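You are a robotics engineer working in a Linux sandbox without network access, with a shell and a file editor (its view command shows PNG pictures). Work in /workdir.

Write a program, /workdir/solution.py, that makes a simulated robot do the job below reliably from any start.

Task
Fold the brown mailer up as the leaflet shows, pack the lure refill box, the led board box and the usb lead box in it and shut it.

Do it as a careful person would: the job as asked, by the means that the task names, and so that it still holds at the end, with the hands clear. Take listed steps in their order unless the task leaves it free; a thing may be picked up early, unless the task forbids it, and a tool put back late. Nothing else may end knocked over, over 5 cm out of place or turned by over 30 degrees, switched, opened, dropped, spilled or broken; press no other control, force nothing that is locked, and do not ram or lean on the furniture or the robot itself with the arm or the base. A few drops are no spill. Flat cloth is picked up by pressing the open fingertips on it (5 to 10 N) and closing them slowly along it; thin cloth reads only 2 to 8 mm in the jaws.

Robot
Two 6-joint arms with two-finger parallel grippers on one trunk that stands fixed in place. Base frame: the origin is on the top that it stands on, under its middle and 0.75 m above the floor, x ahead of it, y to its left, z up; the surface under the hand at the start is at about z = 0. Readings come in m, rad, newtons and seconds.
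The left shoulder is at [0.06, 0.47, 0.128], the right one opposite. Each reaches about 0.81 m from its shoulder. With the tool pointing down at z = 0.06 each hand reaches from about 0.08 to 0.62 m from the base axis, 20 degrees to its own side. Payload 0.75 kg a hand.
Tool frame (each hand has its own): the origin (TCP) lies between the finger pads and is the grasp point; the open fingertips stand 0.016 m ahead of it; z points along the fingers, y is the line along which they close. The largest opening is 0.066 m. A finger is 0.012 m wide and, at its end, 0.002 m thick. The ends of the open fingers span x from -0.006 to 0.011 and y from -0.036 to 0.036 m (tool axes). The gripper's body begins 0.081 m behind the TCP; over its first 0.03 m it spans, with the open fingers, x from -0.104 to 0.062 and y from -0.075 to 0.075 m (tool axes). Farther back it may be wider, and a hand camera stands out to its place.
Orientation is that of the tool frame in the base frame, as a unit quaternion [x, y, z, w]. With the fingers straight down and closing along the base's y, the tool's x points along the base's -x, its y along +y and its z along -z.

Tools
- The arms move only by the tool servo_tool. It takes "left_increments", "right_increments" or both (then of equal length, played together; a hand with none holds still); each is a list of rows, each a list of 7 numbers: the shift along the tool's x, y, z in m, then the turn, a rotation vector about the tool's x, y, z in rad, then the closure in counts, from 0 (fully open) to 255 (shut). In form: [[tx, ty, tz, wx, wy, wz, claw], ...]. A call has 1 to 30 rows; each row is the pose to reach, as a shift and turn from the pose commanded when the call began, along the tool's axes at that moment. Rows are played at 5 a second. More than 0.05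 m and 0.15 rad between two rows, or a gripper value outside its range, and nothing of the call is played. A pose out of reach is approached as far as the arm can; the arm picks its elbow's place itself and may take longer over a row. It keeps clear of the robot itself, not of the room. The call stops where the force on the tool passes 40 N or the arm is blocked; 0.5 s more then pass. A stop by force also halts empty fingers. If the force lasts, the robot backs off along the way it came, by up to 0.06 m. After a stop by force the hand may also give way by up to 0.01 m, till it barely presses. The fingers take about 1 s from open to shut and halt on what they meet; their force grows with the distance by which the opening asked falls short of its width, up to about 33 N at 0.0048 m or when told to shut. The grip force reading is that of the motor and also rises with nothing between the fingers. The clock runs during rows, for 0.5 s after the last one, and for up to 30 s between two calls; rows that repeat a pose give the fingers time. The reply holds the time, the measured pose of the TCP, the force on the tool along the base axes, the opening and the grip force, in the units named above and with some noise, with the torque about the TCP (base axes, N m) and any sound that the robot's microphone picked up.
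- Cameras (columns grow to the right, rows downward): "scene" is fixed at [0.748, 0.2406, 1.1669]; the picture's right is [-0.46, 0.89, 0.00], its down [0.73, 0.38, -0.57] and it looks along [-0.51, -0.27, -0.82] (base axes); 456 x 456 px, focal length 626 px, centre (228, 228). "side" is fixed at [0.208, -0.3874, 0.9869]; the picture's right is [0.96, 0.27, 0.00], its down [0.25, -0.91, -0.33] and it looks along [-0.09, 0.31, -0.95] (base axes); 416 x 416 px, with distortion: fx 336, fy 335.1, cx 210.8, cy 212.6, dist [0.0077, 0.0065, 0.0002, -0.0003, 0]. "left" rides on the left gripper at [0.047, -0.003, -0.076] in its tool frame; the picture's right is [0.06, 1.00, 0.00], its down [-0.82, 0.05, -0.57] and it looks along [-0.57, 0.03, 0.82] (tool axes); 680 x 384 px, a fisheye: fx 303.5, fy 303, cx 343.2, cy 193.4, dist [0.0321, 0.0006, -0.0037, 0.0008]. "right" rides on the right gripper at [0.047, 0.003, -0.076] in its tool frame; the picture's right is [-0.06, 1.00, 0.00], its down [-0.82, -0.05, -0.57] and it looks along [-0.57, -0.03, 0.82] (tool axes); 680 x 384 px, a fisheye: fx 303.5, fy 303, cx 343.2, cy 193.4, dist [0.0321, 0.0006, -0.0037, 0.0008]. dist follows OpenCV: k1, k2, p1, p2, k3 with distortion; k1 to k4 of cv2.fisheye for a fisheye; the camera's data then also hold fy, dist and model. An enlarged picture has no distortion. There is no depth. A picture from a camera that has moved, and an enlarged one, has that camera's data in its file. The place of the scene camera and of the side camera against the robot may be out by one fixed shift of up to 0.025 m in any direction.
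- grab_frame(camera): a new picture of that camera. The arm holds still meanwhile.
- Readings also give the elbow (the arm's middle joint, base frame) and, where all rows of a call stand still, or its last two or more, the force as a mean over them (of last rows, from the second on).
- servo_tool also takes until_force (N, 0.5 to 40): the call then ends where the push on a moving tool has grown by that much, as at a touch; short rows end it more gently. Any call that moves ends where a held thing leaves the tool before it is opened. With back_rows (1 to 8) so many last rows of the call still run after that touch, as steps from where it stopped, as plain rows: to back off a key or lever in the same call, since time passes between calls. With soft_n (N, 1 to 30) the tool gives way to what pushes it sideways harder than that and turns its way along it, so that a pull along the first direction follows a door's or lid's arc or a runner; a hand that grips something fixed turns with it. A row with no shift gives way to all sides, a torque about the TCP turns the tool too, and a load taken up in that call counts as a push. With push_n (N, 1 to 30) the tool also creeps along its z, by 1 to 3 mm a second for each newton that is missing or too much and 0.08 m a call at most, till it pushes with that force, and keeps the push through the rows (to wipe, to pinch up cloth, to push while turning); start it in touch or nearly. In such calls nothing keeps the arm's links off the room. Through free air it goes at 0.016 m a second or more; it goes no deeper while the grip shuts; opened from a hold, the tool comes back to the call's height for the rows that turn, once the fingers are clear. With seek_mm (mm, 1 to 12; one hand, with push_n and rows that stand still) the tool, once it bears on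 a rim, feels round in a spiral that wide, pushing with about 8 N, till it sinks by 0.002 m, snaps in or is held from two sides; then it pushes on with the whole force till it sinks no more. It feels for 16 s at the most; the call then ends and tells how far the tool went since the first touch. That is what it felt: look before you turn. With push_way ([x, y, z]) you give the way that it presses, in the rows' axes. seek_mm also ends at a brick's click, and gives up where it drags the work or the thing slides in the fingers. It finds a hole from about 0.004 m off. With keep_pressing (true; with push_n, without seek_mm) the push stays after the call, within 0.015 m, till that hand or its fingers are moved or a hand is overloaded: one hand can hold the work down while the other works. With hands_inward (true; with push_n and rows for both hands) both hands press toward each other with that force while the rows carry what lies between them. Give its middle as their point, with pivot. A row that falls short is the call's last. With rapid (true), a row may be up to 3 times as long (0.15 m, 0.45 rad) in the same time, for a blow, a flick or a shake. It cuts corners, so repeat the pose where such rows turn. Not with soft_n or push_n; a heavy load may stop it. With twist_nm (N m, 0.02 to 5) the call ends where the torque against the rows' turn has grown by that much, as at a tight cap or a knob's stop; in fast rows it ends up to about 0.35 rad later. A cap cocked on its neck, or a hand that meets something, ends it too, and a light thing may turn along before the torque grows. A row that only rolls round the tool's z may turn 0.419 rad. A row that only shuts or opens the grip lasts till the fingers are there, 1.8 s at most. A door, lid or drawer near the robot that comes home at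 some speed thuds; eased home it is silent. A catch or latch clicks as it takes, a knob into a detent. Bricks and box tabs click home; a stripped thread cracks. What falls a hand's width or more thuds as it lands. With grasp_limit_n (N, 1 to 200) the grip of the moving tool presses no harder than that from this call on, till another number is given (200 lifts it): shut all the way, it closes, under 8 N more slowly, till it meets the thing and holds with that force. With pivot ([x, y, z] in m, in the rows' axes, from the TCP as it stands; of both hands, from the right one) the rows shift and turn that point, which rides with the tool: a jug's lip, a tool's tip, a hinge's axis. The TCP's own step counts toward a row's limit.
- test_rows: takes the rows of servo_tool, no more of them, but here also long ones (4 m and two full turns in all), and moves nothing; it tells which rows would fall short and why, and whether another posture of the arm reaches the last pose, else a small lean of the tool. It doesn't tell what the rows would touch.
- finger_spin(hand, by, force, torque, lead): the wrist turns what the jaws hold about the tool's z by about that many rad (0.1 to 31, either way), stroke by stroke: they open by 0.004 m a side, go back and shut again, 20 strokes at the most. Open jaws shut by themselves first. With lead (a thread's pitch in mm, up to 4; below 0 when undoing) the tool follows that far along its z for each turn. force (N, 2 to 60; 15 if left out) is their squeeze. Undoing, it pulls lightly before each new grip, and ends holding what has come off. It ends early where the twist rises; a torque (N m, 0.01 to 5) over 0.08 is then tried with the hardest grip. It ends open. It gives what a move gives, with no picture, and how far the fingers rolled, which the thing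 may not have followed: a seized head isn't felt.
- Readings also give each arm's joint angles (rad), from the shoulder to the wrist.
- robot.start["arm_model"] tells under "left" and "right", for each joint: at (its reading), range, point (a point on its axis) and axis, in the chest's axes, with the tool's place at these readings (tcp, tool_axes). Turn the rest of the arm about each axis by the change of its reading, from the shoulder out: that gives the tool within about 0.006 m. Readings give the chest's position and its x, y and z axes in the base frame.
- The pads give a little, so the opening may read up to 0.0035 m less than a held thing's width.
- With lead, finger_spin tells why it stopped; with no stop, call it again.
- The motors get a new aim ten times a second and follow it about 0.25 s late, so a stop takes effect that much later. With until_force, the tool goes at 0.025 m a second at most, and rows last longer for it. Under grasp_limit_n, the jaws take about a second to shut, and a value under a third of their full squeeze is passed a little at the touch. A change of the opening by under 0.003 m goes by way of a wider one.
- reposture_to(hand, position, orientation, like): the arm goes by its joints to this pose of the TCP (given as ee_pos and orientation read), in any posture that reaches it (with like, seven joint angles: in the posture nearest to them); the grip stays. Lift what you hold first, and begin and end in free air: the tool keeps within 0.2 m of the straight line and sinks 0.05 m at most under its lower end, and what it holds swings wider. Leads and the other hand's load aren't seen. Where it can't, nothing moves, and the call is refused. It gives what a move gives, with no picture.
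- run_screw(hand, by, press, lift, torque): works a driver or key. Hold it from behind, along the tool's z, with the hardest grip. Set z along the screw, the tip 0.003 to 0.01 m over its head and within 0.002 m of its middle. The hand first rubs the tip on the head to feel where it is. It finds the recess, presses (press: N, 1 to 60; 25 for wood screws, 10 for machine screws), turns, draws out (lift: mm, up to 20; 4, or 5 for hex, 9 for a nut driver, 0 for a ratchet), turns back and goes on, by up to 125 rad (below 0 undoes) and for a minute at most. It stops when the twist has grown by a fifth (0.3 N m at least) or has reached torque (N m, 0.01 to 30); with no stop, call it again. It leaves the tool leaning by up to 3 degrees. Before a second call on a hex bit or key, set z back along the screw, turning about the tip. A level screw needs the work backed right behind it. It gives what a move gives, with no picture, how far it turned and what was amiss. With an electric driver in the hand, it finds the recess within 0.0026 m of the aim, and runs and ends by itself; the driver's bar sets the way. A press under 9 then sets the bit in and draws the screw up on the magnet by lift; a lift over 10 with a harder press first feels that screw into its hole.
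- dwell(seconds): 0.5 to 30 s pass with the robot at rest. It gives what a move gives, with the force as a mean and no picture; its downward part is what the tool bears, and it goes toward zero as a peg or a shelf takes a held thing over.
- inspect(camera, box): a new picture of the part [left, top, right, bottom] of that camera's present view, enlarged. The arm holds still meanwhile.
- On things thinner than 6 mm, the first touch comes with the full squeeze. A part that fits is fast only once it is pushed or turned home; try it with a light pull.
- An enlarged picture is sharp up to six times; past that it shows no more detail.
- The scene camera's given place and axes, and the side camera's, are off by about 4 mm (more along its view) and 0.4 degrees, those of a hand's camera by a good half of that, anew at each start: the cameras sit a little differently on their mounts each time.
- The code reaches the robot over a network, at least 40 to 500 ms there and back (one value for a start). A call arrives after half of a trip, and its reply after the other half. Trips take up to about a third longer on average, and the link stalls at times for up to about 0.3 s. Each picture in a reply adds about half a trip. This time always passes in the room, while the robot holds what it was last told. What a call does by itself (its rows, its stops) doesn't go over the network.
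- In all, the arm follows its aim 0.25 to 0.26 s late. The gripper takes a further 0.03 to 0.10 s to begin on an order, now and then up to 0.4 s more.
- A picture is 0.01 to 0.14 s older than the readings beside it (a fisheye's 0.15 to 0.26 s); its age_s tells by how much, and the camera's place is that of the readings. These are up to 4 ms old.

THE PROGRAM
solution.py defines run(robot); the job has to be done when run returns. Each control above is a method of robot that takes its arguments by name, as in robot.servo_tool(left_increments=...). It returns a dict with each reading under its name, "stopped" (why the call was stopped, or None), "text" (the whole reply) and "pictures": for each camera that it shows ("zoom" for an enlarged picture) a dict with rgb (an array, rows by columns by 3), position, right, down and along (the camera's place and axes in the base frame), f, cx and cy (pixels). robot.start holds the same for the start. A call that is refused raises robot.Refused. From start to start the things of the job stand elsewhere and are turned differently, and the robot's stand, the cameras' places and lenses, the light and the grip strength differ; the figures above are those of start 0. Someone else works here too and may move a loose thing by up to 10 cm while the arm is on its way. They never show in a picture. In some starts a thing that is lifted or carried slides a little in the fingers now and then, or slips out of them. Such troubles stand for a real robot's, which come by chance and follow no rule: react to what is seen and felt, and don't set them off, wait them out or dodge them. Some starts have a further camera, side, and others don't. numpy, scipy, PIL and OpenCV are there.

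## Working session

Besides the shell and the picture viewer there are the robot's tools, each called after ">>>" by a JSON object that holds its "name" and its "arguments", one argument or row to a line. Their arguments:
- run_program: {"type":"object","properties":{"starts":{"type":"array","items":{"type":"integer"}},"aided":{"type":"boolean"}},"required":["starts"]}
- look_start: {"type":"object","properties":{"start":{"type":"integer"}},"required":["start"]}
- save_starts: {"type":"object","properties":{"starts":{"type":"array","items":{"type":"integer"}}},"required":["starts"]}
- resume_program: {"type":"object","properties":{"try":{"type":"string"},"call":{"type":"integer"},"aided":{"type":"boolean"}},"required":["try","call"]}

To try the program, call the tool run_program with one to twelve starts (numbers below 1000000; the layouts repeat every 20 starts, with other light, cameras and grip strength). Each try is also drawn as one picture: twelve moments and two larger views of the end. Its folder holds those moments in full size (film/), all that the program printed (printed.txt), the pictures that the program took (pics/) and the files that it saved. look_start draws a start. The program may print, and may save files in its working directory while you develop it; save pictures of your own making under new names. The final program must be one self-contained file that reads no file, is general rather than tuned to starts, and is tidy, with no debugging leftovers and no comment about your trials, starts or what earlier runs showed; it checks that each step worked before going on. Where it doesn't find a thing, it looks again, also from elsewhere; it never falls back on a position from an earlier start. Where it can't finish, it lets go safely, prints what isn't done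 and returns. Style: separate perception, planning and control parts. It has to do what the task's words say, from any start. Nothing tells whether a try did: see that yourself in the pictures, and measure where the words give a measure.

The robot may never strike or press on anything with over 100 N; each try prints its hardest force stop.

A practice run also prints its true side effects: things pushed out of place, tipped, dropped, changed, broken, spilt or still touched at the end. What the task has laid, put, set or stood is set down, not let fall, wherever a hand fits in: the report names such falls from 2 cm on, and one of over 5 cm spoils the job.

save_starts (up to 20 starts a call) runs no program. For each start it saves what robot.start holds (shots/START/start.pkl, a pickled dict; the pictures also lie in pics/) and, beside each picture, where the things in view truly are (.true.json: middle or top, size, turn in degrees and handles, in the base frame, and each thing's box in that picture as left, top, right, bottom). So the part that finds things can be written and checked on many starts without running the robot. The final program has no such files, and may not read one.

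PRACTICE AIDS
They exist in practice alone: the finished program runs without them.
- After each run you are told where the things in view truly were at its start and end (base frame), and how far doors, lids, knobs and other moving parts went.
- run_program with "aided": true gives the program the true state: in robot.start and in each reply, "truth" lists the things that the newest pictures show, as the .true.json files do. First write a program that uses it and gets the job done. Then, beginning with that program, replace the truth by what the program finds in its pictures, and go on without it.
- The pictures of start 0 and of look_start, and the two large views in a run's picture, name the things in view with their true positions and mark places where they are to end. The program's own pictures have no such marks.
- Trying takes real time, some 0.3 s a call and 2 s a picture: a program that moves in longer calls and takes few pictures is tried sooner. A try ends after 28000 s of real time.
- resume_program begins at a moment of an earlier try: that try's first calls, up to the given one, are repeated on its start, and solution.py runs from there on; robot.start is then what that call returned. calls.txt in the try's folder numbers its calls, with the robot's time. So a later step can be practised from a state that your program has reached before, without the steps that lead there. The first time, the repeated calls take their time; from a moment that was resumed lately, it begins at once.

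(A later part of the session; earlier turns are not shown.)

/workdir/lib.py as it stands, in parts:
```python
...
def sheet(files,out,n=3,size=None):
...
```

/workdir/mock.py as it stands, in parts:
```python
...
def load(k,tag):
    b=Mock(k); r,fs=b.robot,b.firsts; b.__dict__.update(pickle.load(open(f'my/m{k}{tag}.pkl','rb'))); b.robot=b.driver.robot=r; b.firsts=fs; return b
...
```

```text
truly, parts that move: brown mailer right inner wall turns from 90 (shut) to 0 (open) degrees: 0 at the start, 0 to 0 on the way, 0 at the end; brown mailer right wall top turns from 90 (shut) to 0 (open) degrees: 0 at the start, 0 to 0 on the way, 0 at the end; brown mailer right front ear turns from 90 (shut) to 0 (open) degrees: -0 at the start, -0 to -0 on the way, -0 at the end; brown mailer right outer wall turns from 90 (shut) to 0 (open) degrees: -0 at the start, -0 to -0 on the way, -0 at the end; brown mailer right back ear turns from 90 (shut) to 0 (open) degrees: 0 at the start, 0 to 0 on the way, 0 at the end; brown mailer right lid wing turns from 90 (shut) to 0 (open) degrees: 0 at the start, 0 to 0 on the way, 0 at the end; brown mailer front wall turns from 90 (shut) to 0 (open) degrees: 0 at the start, 0 to 0 on the way, 0 at the end; brown mailer back wall turns from 90 (shut) to 0 (open) degrees: -0 at the start, -0 to -0 on the way, -0 at the end

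start 1: the program ran to its end; ended at 23 s after 17 calls; force stops 0; side effects: none; picture: runs/035_start1/film.png
truly, at the start (base frame, m): brown mailer middle [0.091, -0.124, 0.002], turned 31.0 degrees; lure refill box middle [0.415, -0.066, 0.02], turned 2.0 degrees; brown mailer inside top [0.089, -0.12, 0.003], turned 31.0 degrees; led board box middle [0.407, 0.021, 0.02], turned 6.0 degrees; usb lead box middle [0.398, 0.109, 0.021], turned 9.0 degrees; spares board middle [0.407, 0.021, 0.006], turned 6.0 degrees; brown mailer right inner wall middle [0.259, -0.025, 0.002], turned to 0.0 degrees (shut 90.0, open 0.0); brown mailer right wall top middle [0.229, -0.042, 0.002], turned to 0.0 degrees (shut 90.0, open 0.0); brown mailer right back ear middle [0.146, 0.009, 0.002], turned to 0.0 degrees (shut 90.0, open 0.0); brown mailer right outer wall middle [0.199, -0.06, 0.002], turned to -0.0 degrees (shut 90.0, open 0.0); brown mailer right front ear middle [0.234, -0.14, 0.002], turned to -0.0 degrees (shut 90.0, open 0.0); brown mailer right lid wing middle [0.093, 0.08, 0.002], turned to 0.0 degrees (shut 90.0, open 0.0); brown mailer front wall middle [0.136, -0.199, 0.002], turned to 0.0 degrees (shut 90.0, open 0.0); brown mailer left front ear middle [0.036, -0.257, 0.002], turned to -0.0 degrees (shut 90.0, open 0.0); brown mailer back wall middle [0.047, -0.048, 0.002], turned to -0.0 degrees (shut 90.0, open 0.0); brown mailer lid middle [0.003, 0.026, 0.002], turned to -0.0 degrees (shut 90.0, open 0.0)
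truly, at the end (base frame, m): brown mailer middle [0.091, -0.124, 0.002], turned 31.0 degrees; lure refill box middle [0.415, -0.066, 0.02], turned 2.0 degrees; brown mailer inside top [0.089, -0.12, 0.003], turned 31.0 degrees; led board box middle [0.407, 0.021, 0.02], turned 6.0 degrees; usb lead box middle [0.398, 0.109, 0.021], turned 9.0 degrees; spares board middle [0.407, 0.021, 0.006], turned 6.0 degrees; brown mailer right inner wall middle [0.259, -0.025, 0.002], turned to 0.0 degrees (shut 90.0, open 0.0); brown mailer right wall top middle [0.229, -0.042, 0.002], turned to 0.0 degrees (shut 90.0, open 0.0); brown mailer right outer wall middle [0.199, -0.06, 0.002], turned to -0.0 degrees (shut 90.0, open 0.0); brown mailer right back ear middle [0.146, 0.009, 0.002], turned to 0.0 degrees (shut 90.0, open 0.0); brown mailer right lid wing middle [0.093, 0.08, 0.002], turned to 0.0 degrees (shut 90.0, open 0.0); brown mailer right front ear middle [0.234, -0.14, 0.002], turned to -0.0 degrees (shut 90.0, open 0.0); brown mailer back wall middle [0.047, -0.048, 0.002], turned to -0.0 degrees (shut 90.0, open 0.0); brown mailer lid middle [0.003, 0.026, 0.002], turned to -0.0 degrees (shut 90.0, open 0.0); brown mailer left front ear middle [0.036, -0.257, 0.002], turned to -0.0 degrees (shut 90.0, open 0.0); brown mailer front wall middle [0.136, -0.199, 0.002], turned to 0.0 degrees (shut 90.0, open 0.0)
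truly, parts that move: brown mailer right inner wall turns from 90 (shut) to 0 (open) degrees: 0 at the start, 0 to 0 on the way, 0 at the end; brown mailer right wall top turns from 90 (shut) to 0 (open) degrees: 0 at the start, 0 to 0 on the way, 0 at the end; brown mailer right back ear turns from 90 (shut) to 0 (open) degrees: 0 at the start, 0 to 0 on the way, 0 at the end; brown mailer right outer wall turns from 90 (shut) to 0 (open) degrees: -0 at the start, -0 to -0 on the way, -0 at the end; brown mailer right front ear turns from 90 (shut) to 0 (open) degrees: -0 at the start, -0 to -0 on the way, -0 at the end; brown mailer right lid wing turns from 90 (shut) to 0 (open) degrees: 0 at the start, 0 to 0 on the way, 0 at the end; brown mailer front wall turns from 90 (shut) to 0 (open) degrees: 0 at the start, 0 to 0 on the way, 0 at the end; brown mailer left front ear turns from 90 (shut) to 0 (open) degrees: -0 at the start, -0 to -0 on the way, -0 at the end

start 2: the program ran to its end; ended at 19 s after 16 calls; force stops 0; side effects: none; picture: runs/035_start2/film.png
truly, at the start (base frame, m): brown mailer middle [0.231, 0.008, 0.002], turned -130.0 degrees; lure refill box middle [0.451, -0.34, 0.02], turned 81.0 degrees; brown mailer inside top [0.234, 0.006, 0.003], turned -130.0 degrees; led board box middle [0.363, -0.331, 0.02], turned 84.0 degrees; usb lead box middle [0.276, -0.323, 0.021], turned 88.0 degrees; spares board middle [0.363, -0.331, 0.006], turned 84.0 degrees; brown mailer left inner wall middle [0.355, 0.158, 0.002], turned to 0.0 degrees (shut 90.0, open 0.0); brown mailer right lid wing middle [0.299, -0.184, 0.002], turned to 0.0 degrees (shut 90.0, open 0.0); brown mailer left wall top middle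 [0.333, 0.131, 0.002], turned to 0.0 degrees (shut 90.0, open 0.0); brown mailer left front ear middle [0.238, 0.152, 0.002], turned to -0.0 degrees (shut 90.0, open 0.0); brown mailer tuck flap middle [0.429, -0.156, 0.002], turned to -0.0 degrees (shut 90.0, open 0.0); brown mailer left outer wall middle [0.311, 0.104, 0.002], turned to -0.0 degrees (shut 90.0, open 0.0); brown mailer right back ear middle [0.225, -0.136, 0.002], turned to 0.0 degrees (shut 90.0, open 0.0); brown mailer lid middle [0.366, -0.103, 0.002], turned to -0.0 degrees (shut 90.0, open 0.0)
truly, at the end (base frame, m): brown mailer middle [0.231, 0.008, 0.002], turned -130.0 degrees; lure refill box middle [0.451, -0.34, 0.02], turned 81.0 degrees; brown mailer inside top [0.234, 0.006, 0.003], turned -130.0 degrees; led board box middle [0.363, -0.331, 0.02], turned 84.0 degrees; usb lead box middle [0.276, -0.323, 0.021], turned 88.0 degrees; spares board middle [0.363, -0.331, 0.006], turned 84.0 degrees; brown mailer right lid wing middle [0.299, -0.184, 0.002], turned to 0.0 degrees (shut 90.0, open 0.0); brown mailer right back ear middle [0.225, -0.136, 0.002], turned to 0.0 degrees (shut 90.0, open 0.0); brown mailer tuck flap middle [0.429, -0.156, 0.002], turned to -0.0 degrees (shut 90.0, open 0.0); brown mailer lid middle [0.366, -0.103, 0.002], turned to -0.0 degrees (shut 90.0, open 0.0); brown mailer right inner wall middle [0.107, -0.141, 0.002], turned to 0.0 degrees (shut 90.0, open 0.0); brown mailer right wall top middle [0.129, -0.115, 0.002], turned to 0.0 degrees (shut 90.0, open 0.0); brown mailer right outer wall middle [0.151, -0.088, 0.002], turned to -0.0 degrees (shut 90.0, open 0.0); brown mailer back wall middle [0.299, -0.048, 0.002], turned to -0.0 degrees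 (shut 90.0, open 0.0); brown mailer left lid wing middle [0.433, -0.022, 0.002], turned to 0.0 degrees (shut 90.0, open 0.0); brown mailer right front ear middle [0.091, -0.025, 0.002], turned to -0.0 degrees (shut 90.0, open 0.0)
truly, parts that move: brown mailer left inner wall turns from 90 (shut) to 0 (open) degrees: 0 at the start, 0 to 0 on the way, 0 at the end; brown mailer right lid wing turns from 90 (shut) to 0 (open) degrees: 0 at the start, 0 to 0 on the way, 0 at the end; brown mailer left wall top turns from 90 (shut) to 0 (open) degrees: 0 at the start, 0 to 0 on the way, 0 at the end; brown mailer left front ear turns from 90 (shut) to 0 (open) degrees: -0 at the start, -0 to -0 on the way, -0 at the end; brown mailer tuck flap turns from 90 (shut) to 0 (open) degrees: -0 at the start, -0 to -0 on the way, -0 at the end; brown mailer left outer wall turns from 90 (shut) to 0 (open) degrees: -0 at the start, -0 to -0 on the way, -0 at the end; brown mailer right back ear turns from 90 (shut) to 0 (open) degrees: 0 at the start, 0 to 0 on the way, 0 at the end; brown mailer lid turns from 90 (shut) to 0 (open) degrees: -0 at the start, -0 to -0 on the way, -0 at the end

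start 3: the program ran to its end; ended at 16 s after 16 calls; force stops 0; side effects: none; picture: runs/035_start3/film.png
truly, at the start (base frame, m): brown mailer middle [0.11, 0.164, 0.002], turned -72.0 degrees; lure refill box middle [0.184, -0.284, 0.02], turned -97.0 degrees; brown mailer inside top [0.114, 0.165, 0.003], turned -72.0 degrees; led board box middle [0.272, -0.29, 0.02], turned -94.0 degrees; usb lead box middle [0.36, -0.296, 0.021], turned -90.0 degrees; brown mailer right back ear middle [0.228, 0.082, 0.002], turned to 0.0 degrees (shut 90.0, open 0.0); brown mailer right lid wing middle [0.309, 0.118, 0.002], turned to 0.0 degrees (shut 90.0, open 0.0); brown mailer right wall top middle [0.16, 0.012, 0.002], turned to 0.0 degrees (shut 90.0, open 0.0); brown mailer right inner wall middle [0.171, -0.021, 0.002], turned to 0.0 degrees (shut 90.0, open 0.0); brown mailer right outer wall middle [0.149, 0.045, 0.002], turned to -0.0 degrees (shut 90.0, open 0.0); spares board middle [0.272, -0.29, 0.006], turned -94.0 degrees; mailer leaflet middle [0.539, 0.024, 0.133], turned -95.0 degrees; brown mailer lid middle [0.276, 0.218, 0.002], turned to -0.0 degrees (shut 90.0, open 0.0); brown mailer back wall middle [0.194, 0.191, 0.002], turned to -0.0 degrees (shut 90.0, open 0.0); brown mailer tuck flap middle [0.355, 0.244, 0.002], turned to -0.0 degrees (shut 90.0, open 0.0); brown mailer right front ear middle [0.064, 0.028, 0.002], turned to -0.0 degrees (shut 90.0, open 0.0)
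truly, at the end (base frame, m): brown mailer middle [0.11, 0.164, 0.002], turned -72.0 degrees; lure refill box middle [0.184, -0.284, 0.02], turned -97.0 degrees; brown mailer inside top [0.114, 0.165, 0.003], turned -72.0 degrees; led board box middle [0.272, -0.29, 0.02], turned -94.0 degrees; usb lead box middle [0.36, -0.296, 0.021], turned -90.0 degrees; spares board middle [0.272, -0.29, 0.006], turned -94.0 degrees; mailer leaflet middle [0.539, 0.024, 0.133], turned -95.0 degrees; brown mailer right inner wall middle [0.171, -0.021, 0.002], turned to 0.0 degrees (shut 90.0, open 0.0); brown mailer right wall top middle [0.16, 0.012, 0.002], turned to 0.0 degrees (shut 90.0, open 0.0); brown mailer left wall top middle [0.06, 0.316, 0.002], turned to 0.0 degrees (shut 90.0, open 0.0); brown mailer left inner wall middle [0.05, 0.348, 0.002], turned to 0.0 degrees (shut 90.0, open 0.0); brown mailer left outer wall middle [0.071, 0.283, 0.002], turned to -0.0 degrees (shut 90.0, open 0.0); brown mailer left back ear middle [0.157, 0.3, 0.002], turned to 0.0 degrees (shut 90.0, open 0.0); brown mailer right back ear middle [0.228, 0.082, 0.002], turned to 0.0 degrees (shut 90.0, open 0.0); brown mailer left front ear middle [-0.008, 0.246, 0.002], turned to -0.0 degrees (shut 90.0, open 0.0); brown mailer right outer wall middle [0.149, 0.045, 0.002], turned to -0.0 degrees (shut 90.0, open 0.0)
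truly, parts that move: brown mailer right back ear turns from 90 (shut) to 0 (open) degrees: 0 at the start, 0 to 0 on the way, 0 at the end; brown mailer right lid wing turns from 90 (shut) to 0 (open) degrees: 0 at the start, 0 to 0 on the way, 0 at the end; brown mailer right wall top turns from 90 (shut) to 0 (open) degrees: 0 at the start, 0 to 0 on the way, 0 at the end; brown mailer right inner wall turns from 90 (shut) to 0 (open) degrees: 0 at the start, 0 to 0 on the way, 0 at the end; brown mailer right outer wall turns from 90 (shut) to 0 (open) degrees: -0 at the start, -0 to -0 on the way, -0 at the end; brown mailer lid turns from 90 (shut) to 0 (open) degrees: -0 at the start, -0 to -0 on the way, -0 at the end; brown mailer back wall turns from 90 (shut) to 0 (open) degrees: -0 at the start, -0 to -0 on the way, -0 at the end; brown mailer tuck flap turns from 90 (shut) to 0 (open) degrees: -0 at the start, -0 to -0 on the way, -0 at the end

start 5: the program ran to its end; ended at 23 s after 17 calls; force stops 0; side effects: none; picture: runs/035_start5/film.png
truly, at the start (base frame, m): brown mailer middle [0.111, -0.163, 0.002], turned 71.0 degrees; lure refill box middle [0.407, 0.157, 0.02], turned 166.0 degrees; brown mailer inside top [0.107, -0.162, 0.003], turned 71.0 degrees; led board box middle [0.391, 0.07, 0.02], turned 170.0 degrees; usb lead box middle [0.375, -0.016, 0.021], turned 173.0 degrees; spares board middle [0.391, 0.07, 0.006], turned 170.0 degrees; brown mailer front wall middle [0.193, -0.192, 0.002], turned to 0.0 degrees (shut 90.0, open 0.0); brown mailer right front ear middle [0.23, -0.084, 0.002], turned to -0.0 degrees (shut 90.0, open 0.0); brown mailer right inner wall middle [0.175, 0.02, 0.002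], turned to 0.0 degrees (shut 90.0, open 0.0); brown mailer left front ear middle [0.154, -0.301, 0.002], turned to -0.0 degrees (shut 90.0, open 0.0); brown mailer right wall top middle [0.163, -0.013, 0.002], turned to 0.0 degrees (shut 90.0, open 0.0); brown mailer right outer wall middle [0.152, -0.045, 0.002], turned to -0.0 degrees (shut 90.0, open 0.0); brown mailer left outer wall middle [0.069, -0.281, 0.002], turned to -0.0 degrees (shut 90.0, open 0.0); brown mailer left wall top middle [0.058, -0.314, 0.002], turned to 0.0 degrees (shut 90.0, open 0.0); brown mailer right back ear middle [0.067, -0.026, 0.002], turned to 0.0 degrees (shut 90.0, open 0.0); brown mailer left inner wall middle [0.047, -0.347, 0.002], turned to 0.0 degrees (shut 90.0, open 0.0)
truly, at the end (base frame, m): brown mailer middle [0.111, -0.163, 0.002], turned 71.0 degrees; lure refill box middle [0.407, 0.157, 0.02], turned 166.0 degrees; brown mailer inside top [0.107, -0.162, 0.003], turned 71.0 degrees; led board box middle [0.391, 0.07, 0.02], turned 170.0 degrees; usb lead box middle [0.375, -0.016, 0.021], turned 173.0 degrees; spares board middle [0.391, 0.07, 0.006], turned 170.0 degrees; brown mailer right front ear middle [0.23, -0.084, 0.002], turned to -0.0 degrees (shut 90.0, open 0.0); brown mailer right inner wall middle [0.175, 0.02, 0.002], turned to 0.0 degrees (shut 90.0, open 0.0); brown mailer right wall top middle [0.163, -0.013, 0.002], turned to 0.0 degrees (shut 90.0, open 0.0); brown mailer right outer wall middle [0.152, -0.045, 0.002], turned to -0.0 degrees (shut 90.0, open 0.0); brown mailer front wall middle [0.193, -0.192, 0.002], turned to 0.0 degrees (shut 90.0, open 0.0); brown mailer right back ear middle [0.067, -0.026, 0.002], turned to 0.0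 degrees (shut 90.0, open 0.0); brown mailer back wall middle [0.027, -0.134, 0.002], turned to -0.0 degrees (shut 90.0, open 0.0); brown mailer left front ear middle [0.154, -0.301, 0.002], turned to -0.0 degrees (shut 90.0, open 0.0); brown mailer right lid wing middle [-0.02, -0.006, 0.002], turned to 0.0 degrees (shut 90.0, open 0.0); brown mailer left outer wall middle [0.069, -0.281, 0.002], turned to -0.0 degrees (shut 90.0, open 0.0)
truly, parts that move: brown mailer front wall turns from 90 (shut) to 0 (open) degrees: 0 at the start, 0 to 0 on the way, 0 at the end; brown mailer right front ear turns from 90 (shut) to 0 (open) degrees: -0 at the start, -0 to -0 on the way, -0 at the end; brown mailer right inner wall turns from 90 (shut) to 0 (open) degrees: 0 at the start, 0 to 0 on the way, 0 at the end; brown mailer left front ear turns from 90 (shut) to 0 (open) degrees: -0 at the start, -0 to -0 on the way, -0 at the end; brown mailer right wall top turns from 90 (shut) to 0 (open) degrees: 0 at the start, 0 to 0 on the way, 0 at the end; brown mailer right outer wall turns from 90 (shut) to 0 (open) degrees: -0 at the start, -0 to -0 on the way, -0 at the end; brown mailer left outer wall turns from 90 (shut) to 0 (open) degrees: -0 at the start, -0 to -0 on the way, -0 at the end; brown mailer left wall top turns from 90 (shut) to 0 (open) degrees: 0 at the start, 0 to 0 on the way, 0 at the end

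start 6: the program ran to its end; ended at 16 s after 16 calls; force stops 0; side effects: none; picture: runs/035_start6/film.png
truly, at the start (base frame, m): brown mailer middle [0.103, -0.186, 0.002], turned 52.0 degrees; lure refill box middle [0.114, 0.207, 0.02], turned -129.0 degrees; brown mailer inside top [0.099, -0.184, 0.003], turned 52.0 degrees; led board box middle [0.186, 0.156, 0.02], turned -126.0 degrees; usb lead box middle [0.257, 0.104, 0.021], turned -122.0 degrees; spares board middle [0.186, 0.156, 0.006], turned -126.0 degrees; brown mailer right inner wall middle [0.222, -0.034, 0.002], turned to 0.0 degrees (shut 90.0, open 0.0); brown mailer right wall top middle [0.201, -0.061, 0.002], turned to 0.0 degrees (shut 90.0, open 0.0); brown mailer right front ear middle [0.242, -0.149, 0.002], turned to -0.0 degrees (shut 90.0, open 0.0); brown mailer right outer wall middle [0.18, -0.088, 0.002], turned to -0.0 degrees (shut 90.0, open 0.0); brown mailer front wall middle [0.172, -0.24, 0.002], turned to 0.0 degrees (shut 90.0, open 0.0); brown mailer right back ear middle [0.105, -0.042, 0.002], turned to 0.0 degrees (shut 90.0, open 0.0); brown mailer right lid wing middle [0.03, 0.004, 0.002], turned to 0.0 degrees (shut 90.0, open 0.0); brown mailer left front ear middle [0.1, -0.33, 0.002], turned to -0.0 degrees (shut 90.0, open 0.0); brown mailer back wall middle [0.033, -0.132, 0.002], turned to -0.0 degrees (shut 90.0, open 0.0); brown mailer left outer wall middle [0.025, -0.285, 0.002], turned to -0.0 degrees (shut 90.0, open 0.0)
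truly, at the end (base frame, m): brown mailer middle [0.103, -0.186, 0.002], turned 52.0 degrees; lure refill box middle [0.114, 0.207, 0.02], turned -129.0 degrees; brown mailer inside top [0.099, -0.184, 0.003], turned 52.0 degrees; led board box middle [0.186, 0.156, 0.02], turned -126.0 degrees; usb lead box middle [0.257, 0.104, 0.021], turned -122.0 degrees; spares board middle [0.186, 0.156, 0.006], turned -126.0 degrees; brown mailer right inner wall middle [0.222, -0.034, 0.002], turned to 0.0 degrees (shut 90.0, open 0.0); brown mailer right wall top middle [0.201, -0.061, 0.002], turned to 0.0 degrees (shut 90.0, open 0.0); brown mailer right outer wall middle [0.18, -0.088, 0.002], turned to -0.0 degrees (shut 90.0, open 0.0); brown mailer right back ear middle [0.105, -0.042, 0.002], turned to 0.0 degrees (shut 90.0, open 0.0); brown mailer right lid wing middle [0.03, 0.004, 0.002], turned to 0.0 degrees (shut 90.0, open 0.0); brown mailer right front ear middle [0.242, -0.149, 0.002], turned to -0.0 degrees (shut 90.0, open 0.0); brown mailer back wall middle [0.033, -0.132, 0.002], turned to -0.0 degrees (shut 90.0, open 0.0); brown mailer lid middle [-0.035, -0.079, 0.002], turned to -0.0 degrees (shut 90.0, open 0.0); brown mailer front wall middle [0.172, -0.24, 0.002], turned to 0.0 degrees (shut 90.0, open 0.0); brown mailer left front ear middle [0.1, -0.33, 0.002], turned to -0.0 degrees (shut 90.0, open 0.0)
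truly, parts that move: brown mailer right inner wall turns from 90 (shut) to 0 (open) degrees: 0 at the start, 0 to 0 on the way, 0 at the end; brown mailer right wall top turns from 90 (shut) to 0 (open) degrees: 0 at the start, 0 to 0 on the way, 0 at the end; brown mailer right front ear turns from 90 (shut) to 0 (open) degrees: -0 at the start, -0 to -0 on the way, -0 at the end; brown mailer right outer wall turns from 90 (shut) to 0 (open) degrees: -0 at the start, -0 to -0 on the way, -0 at the end; brown mailer front wall turns from 90 (shut) to 0 (open) degrees: 0 at the start, 0 to 0 on the way, 0 at the end; brown mailer right back ear turns from 90 (shut) to 0 (open) degrees: 0 at the start, 0 to 0 on the way, 0 at the end; brown mailer right lid wing turns from 90 (shut) to 0 (open) degrees: 0 at the start, 0 to 0 on the way, 0 at the end; brown mailer left front ear turns from 90 (shut) to 0 (open) degrees: -0 at the start, -0 to -0 on the way, -0 at the end

start 9: the program ran to its end; ended at 20 s after 16 calls; force stops 0; side effects: none; picture: runs/035_start9/film.png
truly, at the start (base frame, m): brown mailer middle [0.167, 0.085, 0.002], turned -85.0 degrees; lure refill box middle [0.265, -0.399, 0.02], turned 10.0 degrees; brown mailer inside top [0.171, 0.085, 0.003], turned -85.0 degrees; led board box middle [0.244, -0.313, 0.02], turned 14.0 degrees; usb lead box middle [0.223, -0.228, 0.021], turned 17.0 degrees; spares board middle [0.244, -0.313, 0.006], turned 14.0 degrees; brown mailer left lid wing middle [0.333, 0.204, 0.002], turned to 0.0 degrees (shut 90.0, open 0.0); brown mailer left back ear middle [0.244, 0.207, 0.002], turned to 0.0 degrees (shut 90.0, open 0.0); brown mailer left inner wall middle [0.151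, 0.278, 0.002], turned to 0.0 degrees (shut 90.0, open 0.0); brown mailer left wall top middle [0.154, 0.244, 0.002], turned to 0.0 degrees (shut 90.0, open 0.0); brown mailer left outer wall middle [0.157, 0.209, 0.002], turned to -0.0 degrees (shut 90.0, open 0.0); brown mailer tuck flap middle [0.424, 0.106, 0.002], turned to -0.0 degrees (shut 90.0, open 0.0); brown mailer lid middle [0.341, 0.099, 0.002], turned to -0.0 degrees (shut 90.0, open 0.0); mailer leaflet middle [0.585, 0.086, 0.133], turned -96.0 degrees; brown mailer right inner wall middle [0.183, -0.109, 0.002], turned to 0.0 degrees (shut 90.0, open 0.0)
truly, at the end (base frame, m): brown mailer middle [0.167, 0.085, 0.002], turned -85.0 degrees; lure refill box middle [0.265, -0.399, 0.02], turned 10.0 degrees; brown mailer inside top [0.171, 0.085, 0.003], turned -85.0 degrees; led board box middle [0.244, -0.313, 0.02], turned 14.0 degrees; usb lead box middle [0.223, -0.228, 0.021], turned 17.0 degrees; spares board middle [0.244, -0.313, 0.006], turned 14.0 degrees; brown mailer right inner wall middle [0.183, -0.109, 0.002], turned to 0.0 degrees (shut 90.0, open 0.0); brown mailer right wall top middle [0.181, -0.075, 0.002], turned to 0.0 degrees (shut 90.0, open 0.0); brown mailer right back ear middle [0.263, -0.023, 0.002], turned to 0.0 degrees (shut 90.0, open 0.0); brown mailer right outer wall middle [0.178, -0.04, 0.002], turned to -0.0 degrees (shut 90.0, open 0.0); brown mailer right lid wing middle [0.35, -0.006, 0.002], turned to 0.0 degrees (shut 90.0, open 0.0); brown mailer right front ear middle [0.091, -0.037, 0.002], turned to -0.0 degrees (shut 90.0, open 0.0); brown mailer back wall middle [0.255, 0.092, 0.002], turned to -0.0 degrees (shut 90.0, open 0.0); brown mailer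 lid middle [0.341, 0.099, 0.002], turned to -0.0 degrees (shut 90.0, open 0.0); brown mailer front wall middle [0.08, 0.078, 0.002], turned to 0.0 degrees (shut 90.0, open 0.0); brown mailer tuck flap middle [0.424, 0.106, 0.002], turned to -0.0 degrees (shut 90.0, open 0.0)
truly, parts that move: brown mailer left lid wing turns from 90 (shut) to 0 (open) degrees: 0 at the start, 0 to 0 on the way, 0 at the end; brown mailer left back ear turns from 90 (shut) to 0 (open) degrees: 0 at the start, 0 to 0 on the way, 0 at the end; brown mailer left inner wall turns from 90 (shut) to 0 (open) degrees: 0 at the start, 0 to 0 on the way, 0 at the end; brown mailer left wall top turns from 90 (shut) to 0 (open) degrees: 0 at the start, 0 to 0 on the way, 0 at the end; brown mailer left outer wall turns from 90 (shut) to 0 (open) degrees: -0 at the start, -0 to -0 on the way, -0 at the end; brown mailer tuck flap turns from 90 (shut) to 0 (open) degrees: -0 at the start, -0 to -0 on the way, -0 at the end; brown mailer lid turns from 90 (shut) to 0 (open) degrees: -0 at the start, -0 to -0 on the way, -0 at the end; brown mailer right inner wall turns from 90 (shut) to 0 (open) degrees: 0 at the start, 0 to 0 on the way, 0 at the end

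start 11: the program ran to its end; ended at 21 s after 16 calls; force stops 0; side effects: none; picture: runs/035_start11/film.png
truly, at the start (base frame, m): brown mailer middle [0.242, 0.095, 0.002], turned -63.0 degrees; lure refill box middle [0.35, -0.252, 0.02], turned 128.0 degrees; brown mailer inside top [0.246, 0.097, 0.003], turned -63.0 degrees; led board box middle [0.284, -0.311, 0.02], turned 132.0 degrees; usb lead box middle [0.218, -0.37, 0.021], turned 135.0 degrees; brown mailer left lid wing middle [0.349, 0.268, 0.002], turned to 0.0 degrees (shut 90.0, open 0.0); spares board middle [0.284, -0.311, 0.006], turned 132.0 degrees; brown mailer left back ear middle [0.267, 0.237, 0.002], turned to 0.0 degrees (shut 90.0, open 0.0); brown mailer tuck flap middle [0.471, 0.212, 0.002], turned to -0.0 degrees (shut 90.0, open 0.0); brown mailer lid middle [0.397, 0.174, 0.002], turned to -0.0 degrees (shut 90.0, open 0.0); brown mailer left inner wall middle [0.153, 0.267, 0.002], turned to 0.0 degrees (shut 90.0, open 0.0); brown mailer right inner wall middle [0.331, -0.078, 0.002], turned to 0.0 degrees (shut 90.0, open 0.0); brown mailer left wall top middle [0.169, 0.237, 0.002], turned to 0.0 degrees (shut 90.0, open 0.0); brown mailer left outer wall middle [0.185, 0.206, 0.002], turned to -0.0 degrees (shut 90.0, open 0.0); brown mailer right wall top middle [0.315, -0.047, 0.002], turned to 0.0 degrees (shut 90.0, open 0.0); brown mailer back wall middle [0.32, 0.135, 0.002], turned to -0.0 degrees (shut 90.0, open 0.0)
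truly, at the end (base frame, m): brown mailer middle [0.242, 0.095, 0.002], turned -63.0 degrees; lure refill box middle [0.35, -0.252, 0.02], turned 128.0 degrees; brown mailer inside top [0.246, 0.097, 0.003], turned -63.0 degrees; led board box middle [0.284, -0.311, 0.02], turned 132.0 degrees; usb lead box middle [0.218, -0.37, 0.021], turned 135.0 degrees; spares board middle [0.284, -0.311, 0.006], turned 132.0 degrees; brown mailer right inner wall middle [0.331, -0.078, 0.002], turned to 0.0 degrees (shut 90.0, open 0.0); brown mailer right front ear middle [0.218, -0.047, 0.002], turned to -0.0 degrees (shut 90.0, open 0.0); brown mailer right wall top middle [0.315, -0.047, 0.002], turned to 0.0 degrees (shut 90.0, open 0.0); brown mailer left inner wall middle [0.153, 0.267, 0.002], turned to 0.0 degrees (shut 90.0, open 0.0); brown mailer left wall top middle [0.169, 0.237, 0.002], turned to 0.0 degrees (shut 90.0, open 0.0); brown mailer left outer wall middle [0.185, 0.206, 0.002], turned to -0.0 degrees (shut 90.0, open 0.0); brown mailer right outer wall middle [0.299, -0.016, 0.002], turned to -0.0 degrees (shut 90.0, open 0.0); brown mailer left front ear middle [0.112, 0.157, 0.002], turned to -0.0 degrees (shut 90.0, open 0.0); brown mailer left back ear middle [0.267, 0.237, 0.002], turned to 0.0 degrees (shut 90.0, open 0.0); brown mailer left lid wing middle [0.349, 0.268, 0.002], turned to 0.0 degrees (shut 90.0, open 0.0)
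truly, parts that move: brown mailer left lid wing turns from 90 (shut) to 0 (open) degrees: 0 at the start, 0 to 0 on the way, 0 at the end; brown mailer left back ear turns from 90 (shut) to 0 (open) degrees: 0 at the start, 0 to 0 on the way, 0 at the end; brown mailer tuck flap turns from 90 (shut) to 0 (open) degrees: -0 at the start, -0 to -0 on the way, -0 at the end; brown mailer lid turns from 90 (shut) to 0 (open) degrees: -0 at the start, -0 to -0 on the way, -0 at the end; brown mailer left inner wall turns from 90 (shut) to 0 (open) degrees: 0 at the start, 0 to 0 on the way, 0 at the end; brown mailer right inner wall turns from 90 (shut) to 0 (open) degrees: 0 at the start, 0 to 0 on the way, 0 at the end; brown mailer left wall top turns from 90 (shut) to 0 (open) degrees: 0 at the start, 0 to 0 on the way, 0 at the end; brown mailer left outer wall turns from 90 (shut) to 0 (open) degrees: -0 at the start, -0 to -0 on the way, -0 at the end

start 12: the program ran to its end; ended at 20 s after 16 calls; force stops 0; side effects: none; picture: runs/035_start12/film.png
truly, at the start (base frame, m): brown mailer middle [0.172, 0.097, 0.002], turned -118.0 degrees; lure refill box middle [0.183, -0.223, 0.02], turned 96.0 degrees; brown mailer inside top [0.176, 0.095, 0.003], turned -118.0 degrees; led board box middle [0.096, -0.238, 0.02], turned 100.0 degrees; usb lead box middle [0.009, -0.252, 0.021], turned 103.0 degrees; brown mailer left inner wall middle [0.265, 0.268, 0.002], turned to 0.0 degrees (shut 90.0, open 0.0); brown mailer left wall top middle [0.248, 0.238, 0.002], turned to 0.0 degrees (shut 90.0, open 0.0); spares board middle [0.096, -0.238, 0.006], turned 100.0 degrees; brown mailer left outer wall middle [0.232, 0.207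, 0.002], turned to -0.0 degrees (shut 90.0, open 0.0); brown mailer left back ear middle [0.303, 0.157, 0.002], turned to 0.0 degrees (shut 90.0, open 0.0); brown mailer left front ear middle [0.151, 0.24, 0.002], turned to -0.0 degrees (shut 90.0, open 0.0); brown mailer right lid wing middle [0.276, -0.078, 0.002], turned to 0.0 degrees (shut 90.0, open 0.0); brown mailer left lid wing middle [0.376, 0.107, 0.002], turned to 0.0 degrees (shut 90.0, open 0.0)
truly, at the end (base frame, m): brown mailer middle [0.172, 0.097, 0.002], turned -118.0 degrees; lure refill box middle [0.183, -0.223, 0.02], turned 96.0 degrees; brown mailer inside top [0.176, 0.095, 0.003], turned -118.0 degrees; led board box middle [0.096, -0.238, 0.02], turned 100.0 degrees; usb lead box middle [0.009, -0.252, 0.021], turned 103.0 degrees; spares board middle [0.096, -0.238, 0.006], turned 100.0 degrees; brown mailer right inner wall middle [0.08, -0.074, 0.002], turned to 0.0 degrees (shut 90.0, open 0.0); brown mailer right wall top middle [0.096, -0.043, 0.002], turned to 0.0 degrees (shut 90.0, open 0.0); brown mailer right outer wall middle [0.113, -0.013, 0.002], turned to -0.0 degrees (shut 90.0, open 0.0); brown mailer right front ear middle [0.042, 0.037, 0.002], turned to -0.0 degrees (shut 90.0, open 0.0); brown mailer right back ear middle [0.194, -0.045, 0.002], turned to 0.0 degrees (shut 90.0, open 0.0); brown mailer right lid wing middle [0.276, -0.078, 0.002], turned to 0.0 degrees (shut 90.0, open 0.0); brown mailer front wall middle [0.095, 0.139, 0.002], turned to 0.0 degrees (shut 90.0, open 0.0); brown mailer back wall middle [0.25, 0.055, 0.002], turned to -0.0 degrees (shut 90.0, open 0.0); brown mailer left front ear middle [0.151, 0.24, 0.002], turned to -0.0 degrees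 (shut 90.0, open 0.0); brown mailer left wall top middle [0.248, 0.238, 0.002], turned to 0.0 degrees (shut 90.0, open 0.0)
truly, parts that move: brown mailer left inner wall turns from 90 (shut) to 0 (open) degrees: 0 at the start, 0 to 0 on the way, 0 at the end; brown mailer left wall top turns from 90 (shut) to 0 (open) degrees: 0 at the start, 0 to 0 on the way, 0 at the end; brown mailer left outer wall turns from 90 (shut) to 0 (open) degrees: -0 at the start, -0 to -0 on the way, -0 at the end; brown mailer left back ear turns from 90 (shut) to 0 (open) degrees: 0 at the start, 0 to 0 on the way, 0 at the end; brown mailer left front ear turns from 90 (shut) to 0 (open) degrees: -0 at the start, -0 to -0 on the way, -0 at the end; brown mailer right lid wing turns from 90 (shut) to 0 (open) degrees: 0 at the start, 0 to 0 on the way, 0 at the end; brown mailer left lid wing turns from 90 (shut) to 0 (open) degrees: 0 at the start, 0 to 0 on the way, 0 at the end; brown mailer front wall turns from 90 (shut) to 0 (open) degrees: 0 at the start, 0 to 0 on the way, 0 at the end

start 15: the program ran to its end; ended at 35 s after 17 calls; force stops 0; side effects: none; picture: runs/035_start15/film.png
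truly, at the start (base frame, m): brown mailer middle [0.077, -0.215, 0.002], turned 10.0 degrees; lure refill box middle [0.349, 0.145, 0.02], turned -141.0 degrees; brown mailer inside top [0.076, -0.211, 0.003], turned 10.0 degrees; led board box middle [0.409, 0.08, 0.02], turned -137.0 degrees; usb lead box middle [0.468, 0.016, 0.021], turned -134.0 degrees; spares board middle [0.409, 0.08, 0.006], turned -137.0 degrees; brown mailer right inner wall middle [0.268, -0.181, 0.002], turned to 0.0 degrees (shut 90.0, open 0.0); brown mailer right front ear middle [0.205, -0.28, 0.002], turned to -0.0 degrees (shut 90.0, open 0.0); brown mailer right wall top middle [0.234, -0.187, 0.002], turned to 0.0 degrees (shut 90.0, open 0.0); brown mailer right lid wing middle [0.151, -0.024, 0.002], turned to 0.0 degrees (shut 90.0, open 0.0); brown mailer right outer wall middle [0.2, -0.193, 0.002], turned to -0.0 degrees (shut 90.0, open 0.0); brown mailer right back ear middle [0.175, -0.11, 0.002], turned to 0.0 degrees (shut 90.0, open 0.0); brown mailer front wall middle [0.092, -0.301, 0.002], turned to 0.0 degrees (shut 90.0, open 0.0); brown mailer tuck flap middle [0.033, 0.039, 0.002], turned to -0.0 degrees (shut 90.0, open 0.0); brown mailer lid middle [0.047, -0.043, 0.002], turned to -0.0 degrees (shut 90.0, open 0.0); brown mailer back wall middle [0.062, -0.128, 0.002], turned to -0.0 degrees (shut 90.0, open 0.0)
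truly, at the end (base frame, m): brown mailer middle [0.077, -0.215, 0.002], turned 10.0 degrees; lure refill box middle [0.349, 0.145, 0.02], turned -141.0 degrees; brown mailer inside top [0.076, -0.211, 0.003], turned 10.0 degrees; led board box middle [0.409, 0.08, 0.02], turned -137.0 degrees; usb lead box middle [0.468, 0.016, 0.021], turned -134.0 degrees; spares board middle [0.409, 0.08, 0.006], turned -137.0 degrees; brown mailer right inner wall middle [0.268, -0.181, 0.002], turned to 0.0 degrees (shut 90.0, open 0.0); brown mailer right wall top middle [0.234, -0.187, 0.002], turned to 0.0 degrees (shut 90.0, open 0.0); brown mailer right back ear middle [0.175, -0.11, 0.002], turned to 0.0 degrees (shut 90.0, open 0.0); brown mailer right lid wing middle [0.151, -0.024, 0.002], turned to 0.0 degrees (shut 90.0, open 0.0); brown mailer right outer wall middle [0.2, -0.193, 0.002], turned to -0.0 degrees (shut 90.0, open 0.0); brown mailer right front ear middle [0.205, -0.28, 0.002], turned to -0.0 degrees (shut 90.0, open 0.0); brown mailer lid middle [0.047, -0.043, 0.002], turned to -0.0 degrees (shut 90.0, open 0.0); brown mailer back wall middle [0.062, -0.128, 0.002], turned to -0.0 degrees (shut 90.0, open 0.0); mailer leaflet middle [-0.176, 0.17, 0.133], turned 48.0 degrees; brown mailer tuck flap middle [0.033, 0.039, 0.002], turned to -0.0 degrees (shut 90.0, open 0.0)
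truly, parts that move: brown mailer right inner wall turns from 90 (shut) to 0 (open) degrees: 0 at the start, 0 to 0 on the way, 0 at the end; brown mailer right front ear turns from 90 (shut) to 0 (open) degrees: -0 at the start, -0 to -0 on the way, -0 at the end; brown mailer right wall top turns from 90 (shut) to 0 (open) degrees: 0 at the start, 0 to 0 on the way, 0 at the end; brown mailer right lid wing turns from 90 (shut) to 0 (open) degrees: 0 at the start, 0 to 0 on the way, 0 at the end; brown mailer right outer wall turns from 90 (shut) to 0 (open) degrees: -0 at the start, -0 to -0 on the way, -0 at the end; brown mailer right back ear turns from 90 (shut) to 0 (open) degrees: 0 at the start, 0 to 0 on the way, 0 at the end; brown mailer front wall turns from 90 (shut) to 0 (open) degrees: 0 at the start, 0 to 0 on the way, 0 at the end; brown mailer tuck flap turns from 90 (shut) to 0 (open) degrees: -0 at the start, -0 to -0 on the way, -0 at the end
```

```bash
cd /workdir; cat my/a.txt; grep -h -v "^layout" runs/035_*/out.txt | grep -v "box (" | head; cat > t6.py <<'EOF'
from exp import *
ims=[];far=[]
for k in (4,8,0,1,2,3,5,6,9,11,12,15):
    F,N,T,m=pickle.load(open(f'runs/035_start{k}/parcels.pkl','rb'))
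    ims+=[N[p.name].rgb[30:330,170:510,::-1].astype(np.uint8) for p in PARCELS if p.name in N]
    far+=[v.rgb[:,:,::-1].astype(np.uint8) for v in F if v.source=='scene']
sheet(ims,'my/g.png',6,200); sheet(far,'my/g2.png',4,330)
EOF
python3 t6.py
```

```text
0 ok [ 286. -109.   93.] slides 7 sim 710 cpu 36 0.8 0.8 0.9 0.4 0.4 1.0 1.3 0.8 0.6 0.6 1.0 1.1 |4| 0.2 0.0 0.0 |5| 0.1 1.2 0.9 0.7
1 ok [  71. -204.  -39.] slides 8 sim 690 cpu 41 0.4 1.4 1.2 0.4 0.2 0.7 0.9 0.8 1.0 0.3 0.8 0.1 |5| 0.6 0.0 0.0 |5| 0.1 0.1 0.9 1.1
2 ok [391. 108. 110.] slides 8 sim 684 cpu 44 0.0 0.0 0.0 0.0 0.2 0.7 1.7 0.5 0.7 0.3 0.9 0.1 |5| 0.0 0.0 0.0 |6| 1.9 0.1 0.9 0.3
3 ok [310.  24.  68.] slides 10 sim 725 cpu 53 1.0 1.0 0.3 0.1 0.9 0.7 1.2 0.5 0.7 1.1 1.6 0.8 |6| 0.1 0.1 0.0 |6| 0.1 0.1 0.7 0.6
```

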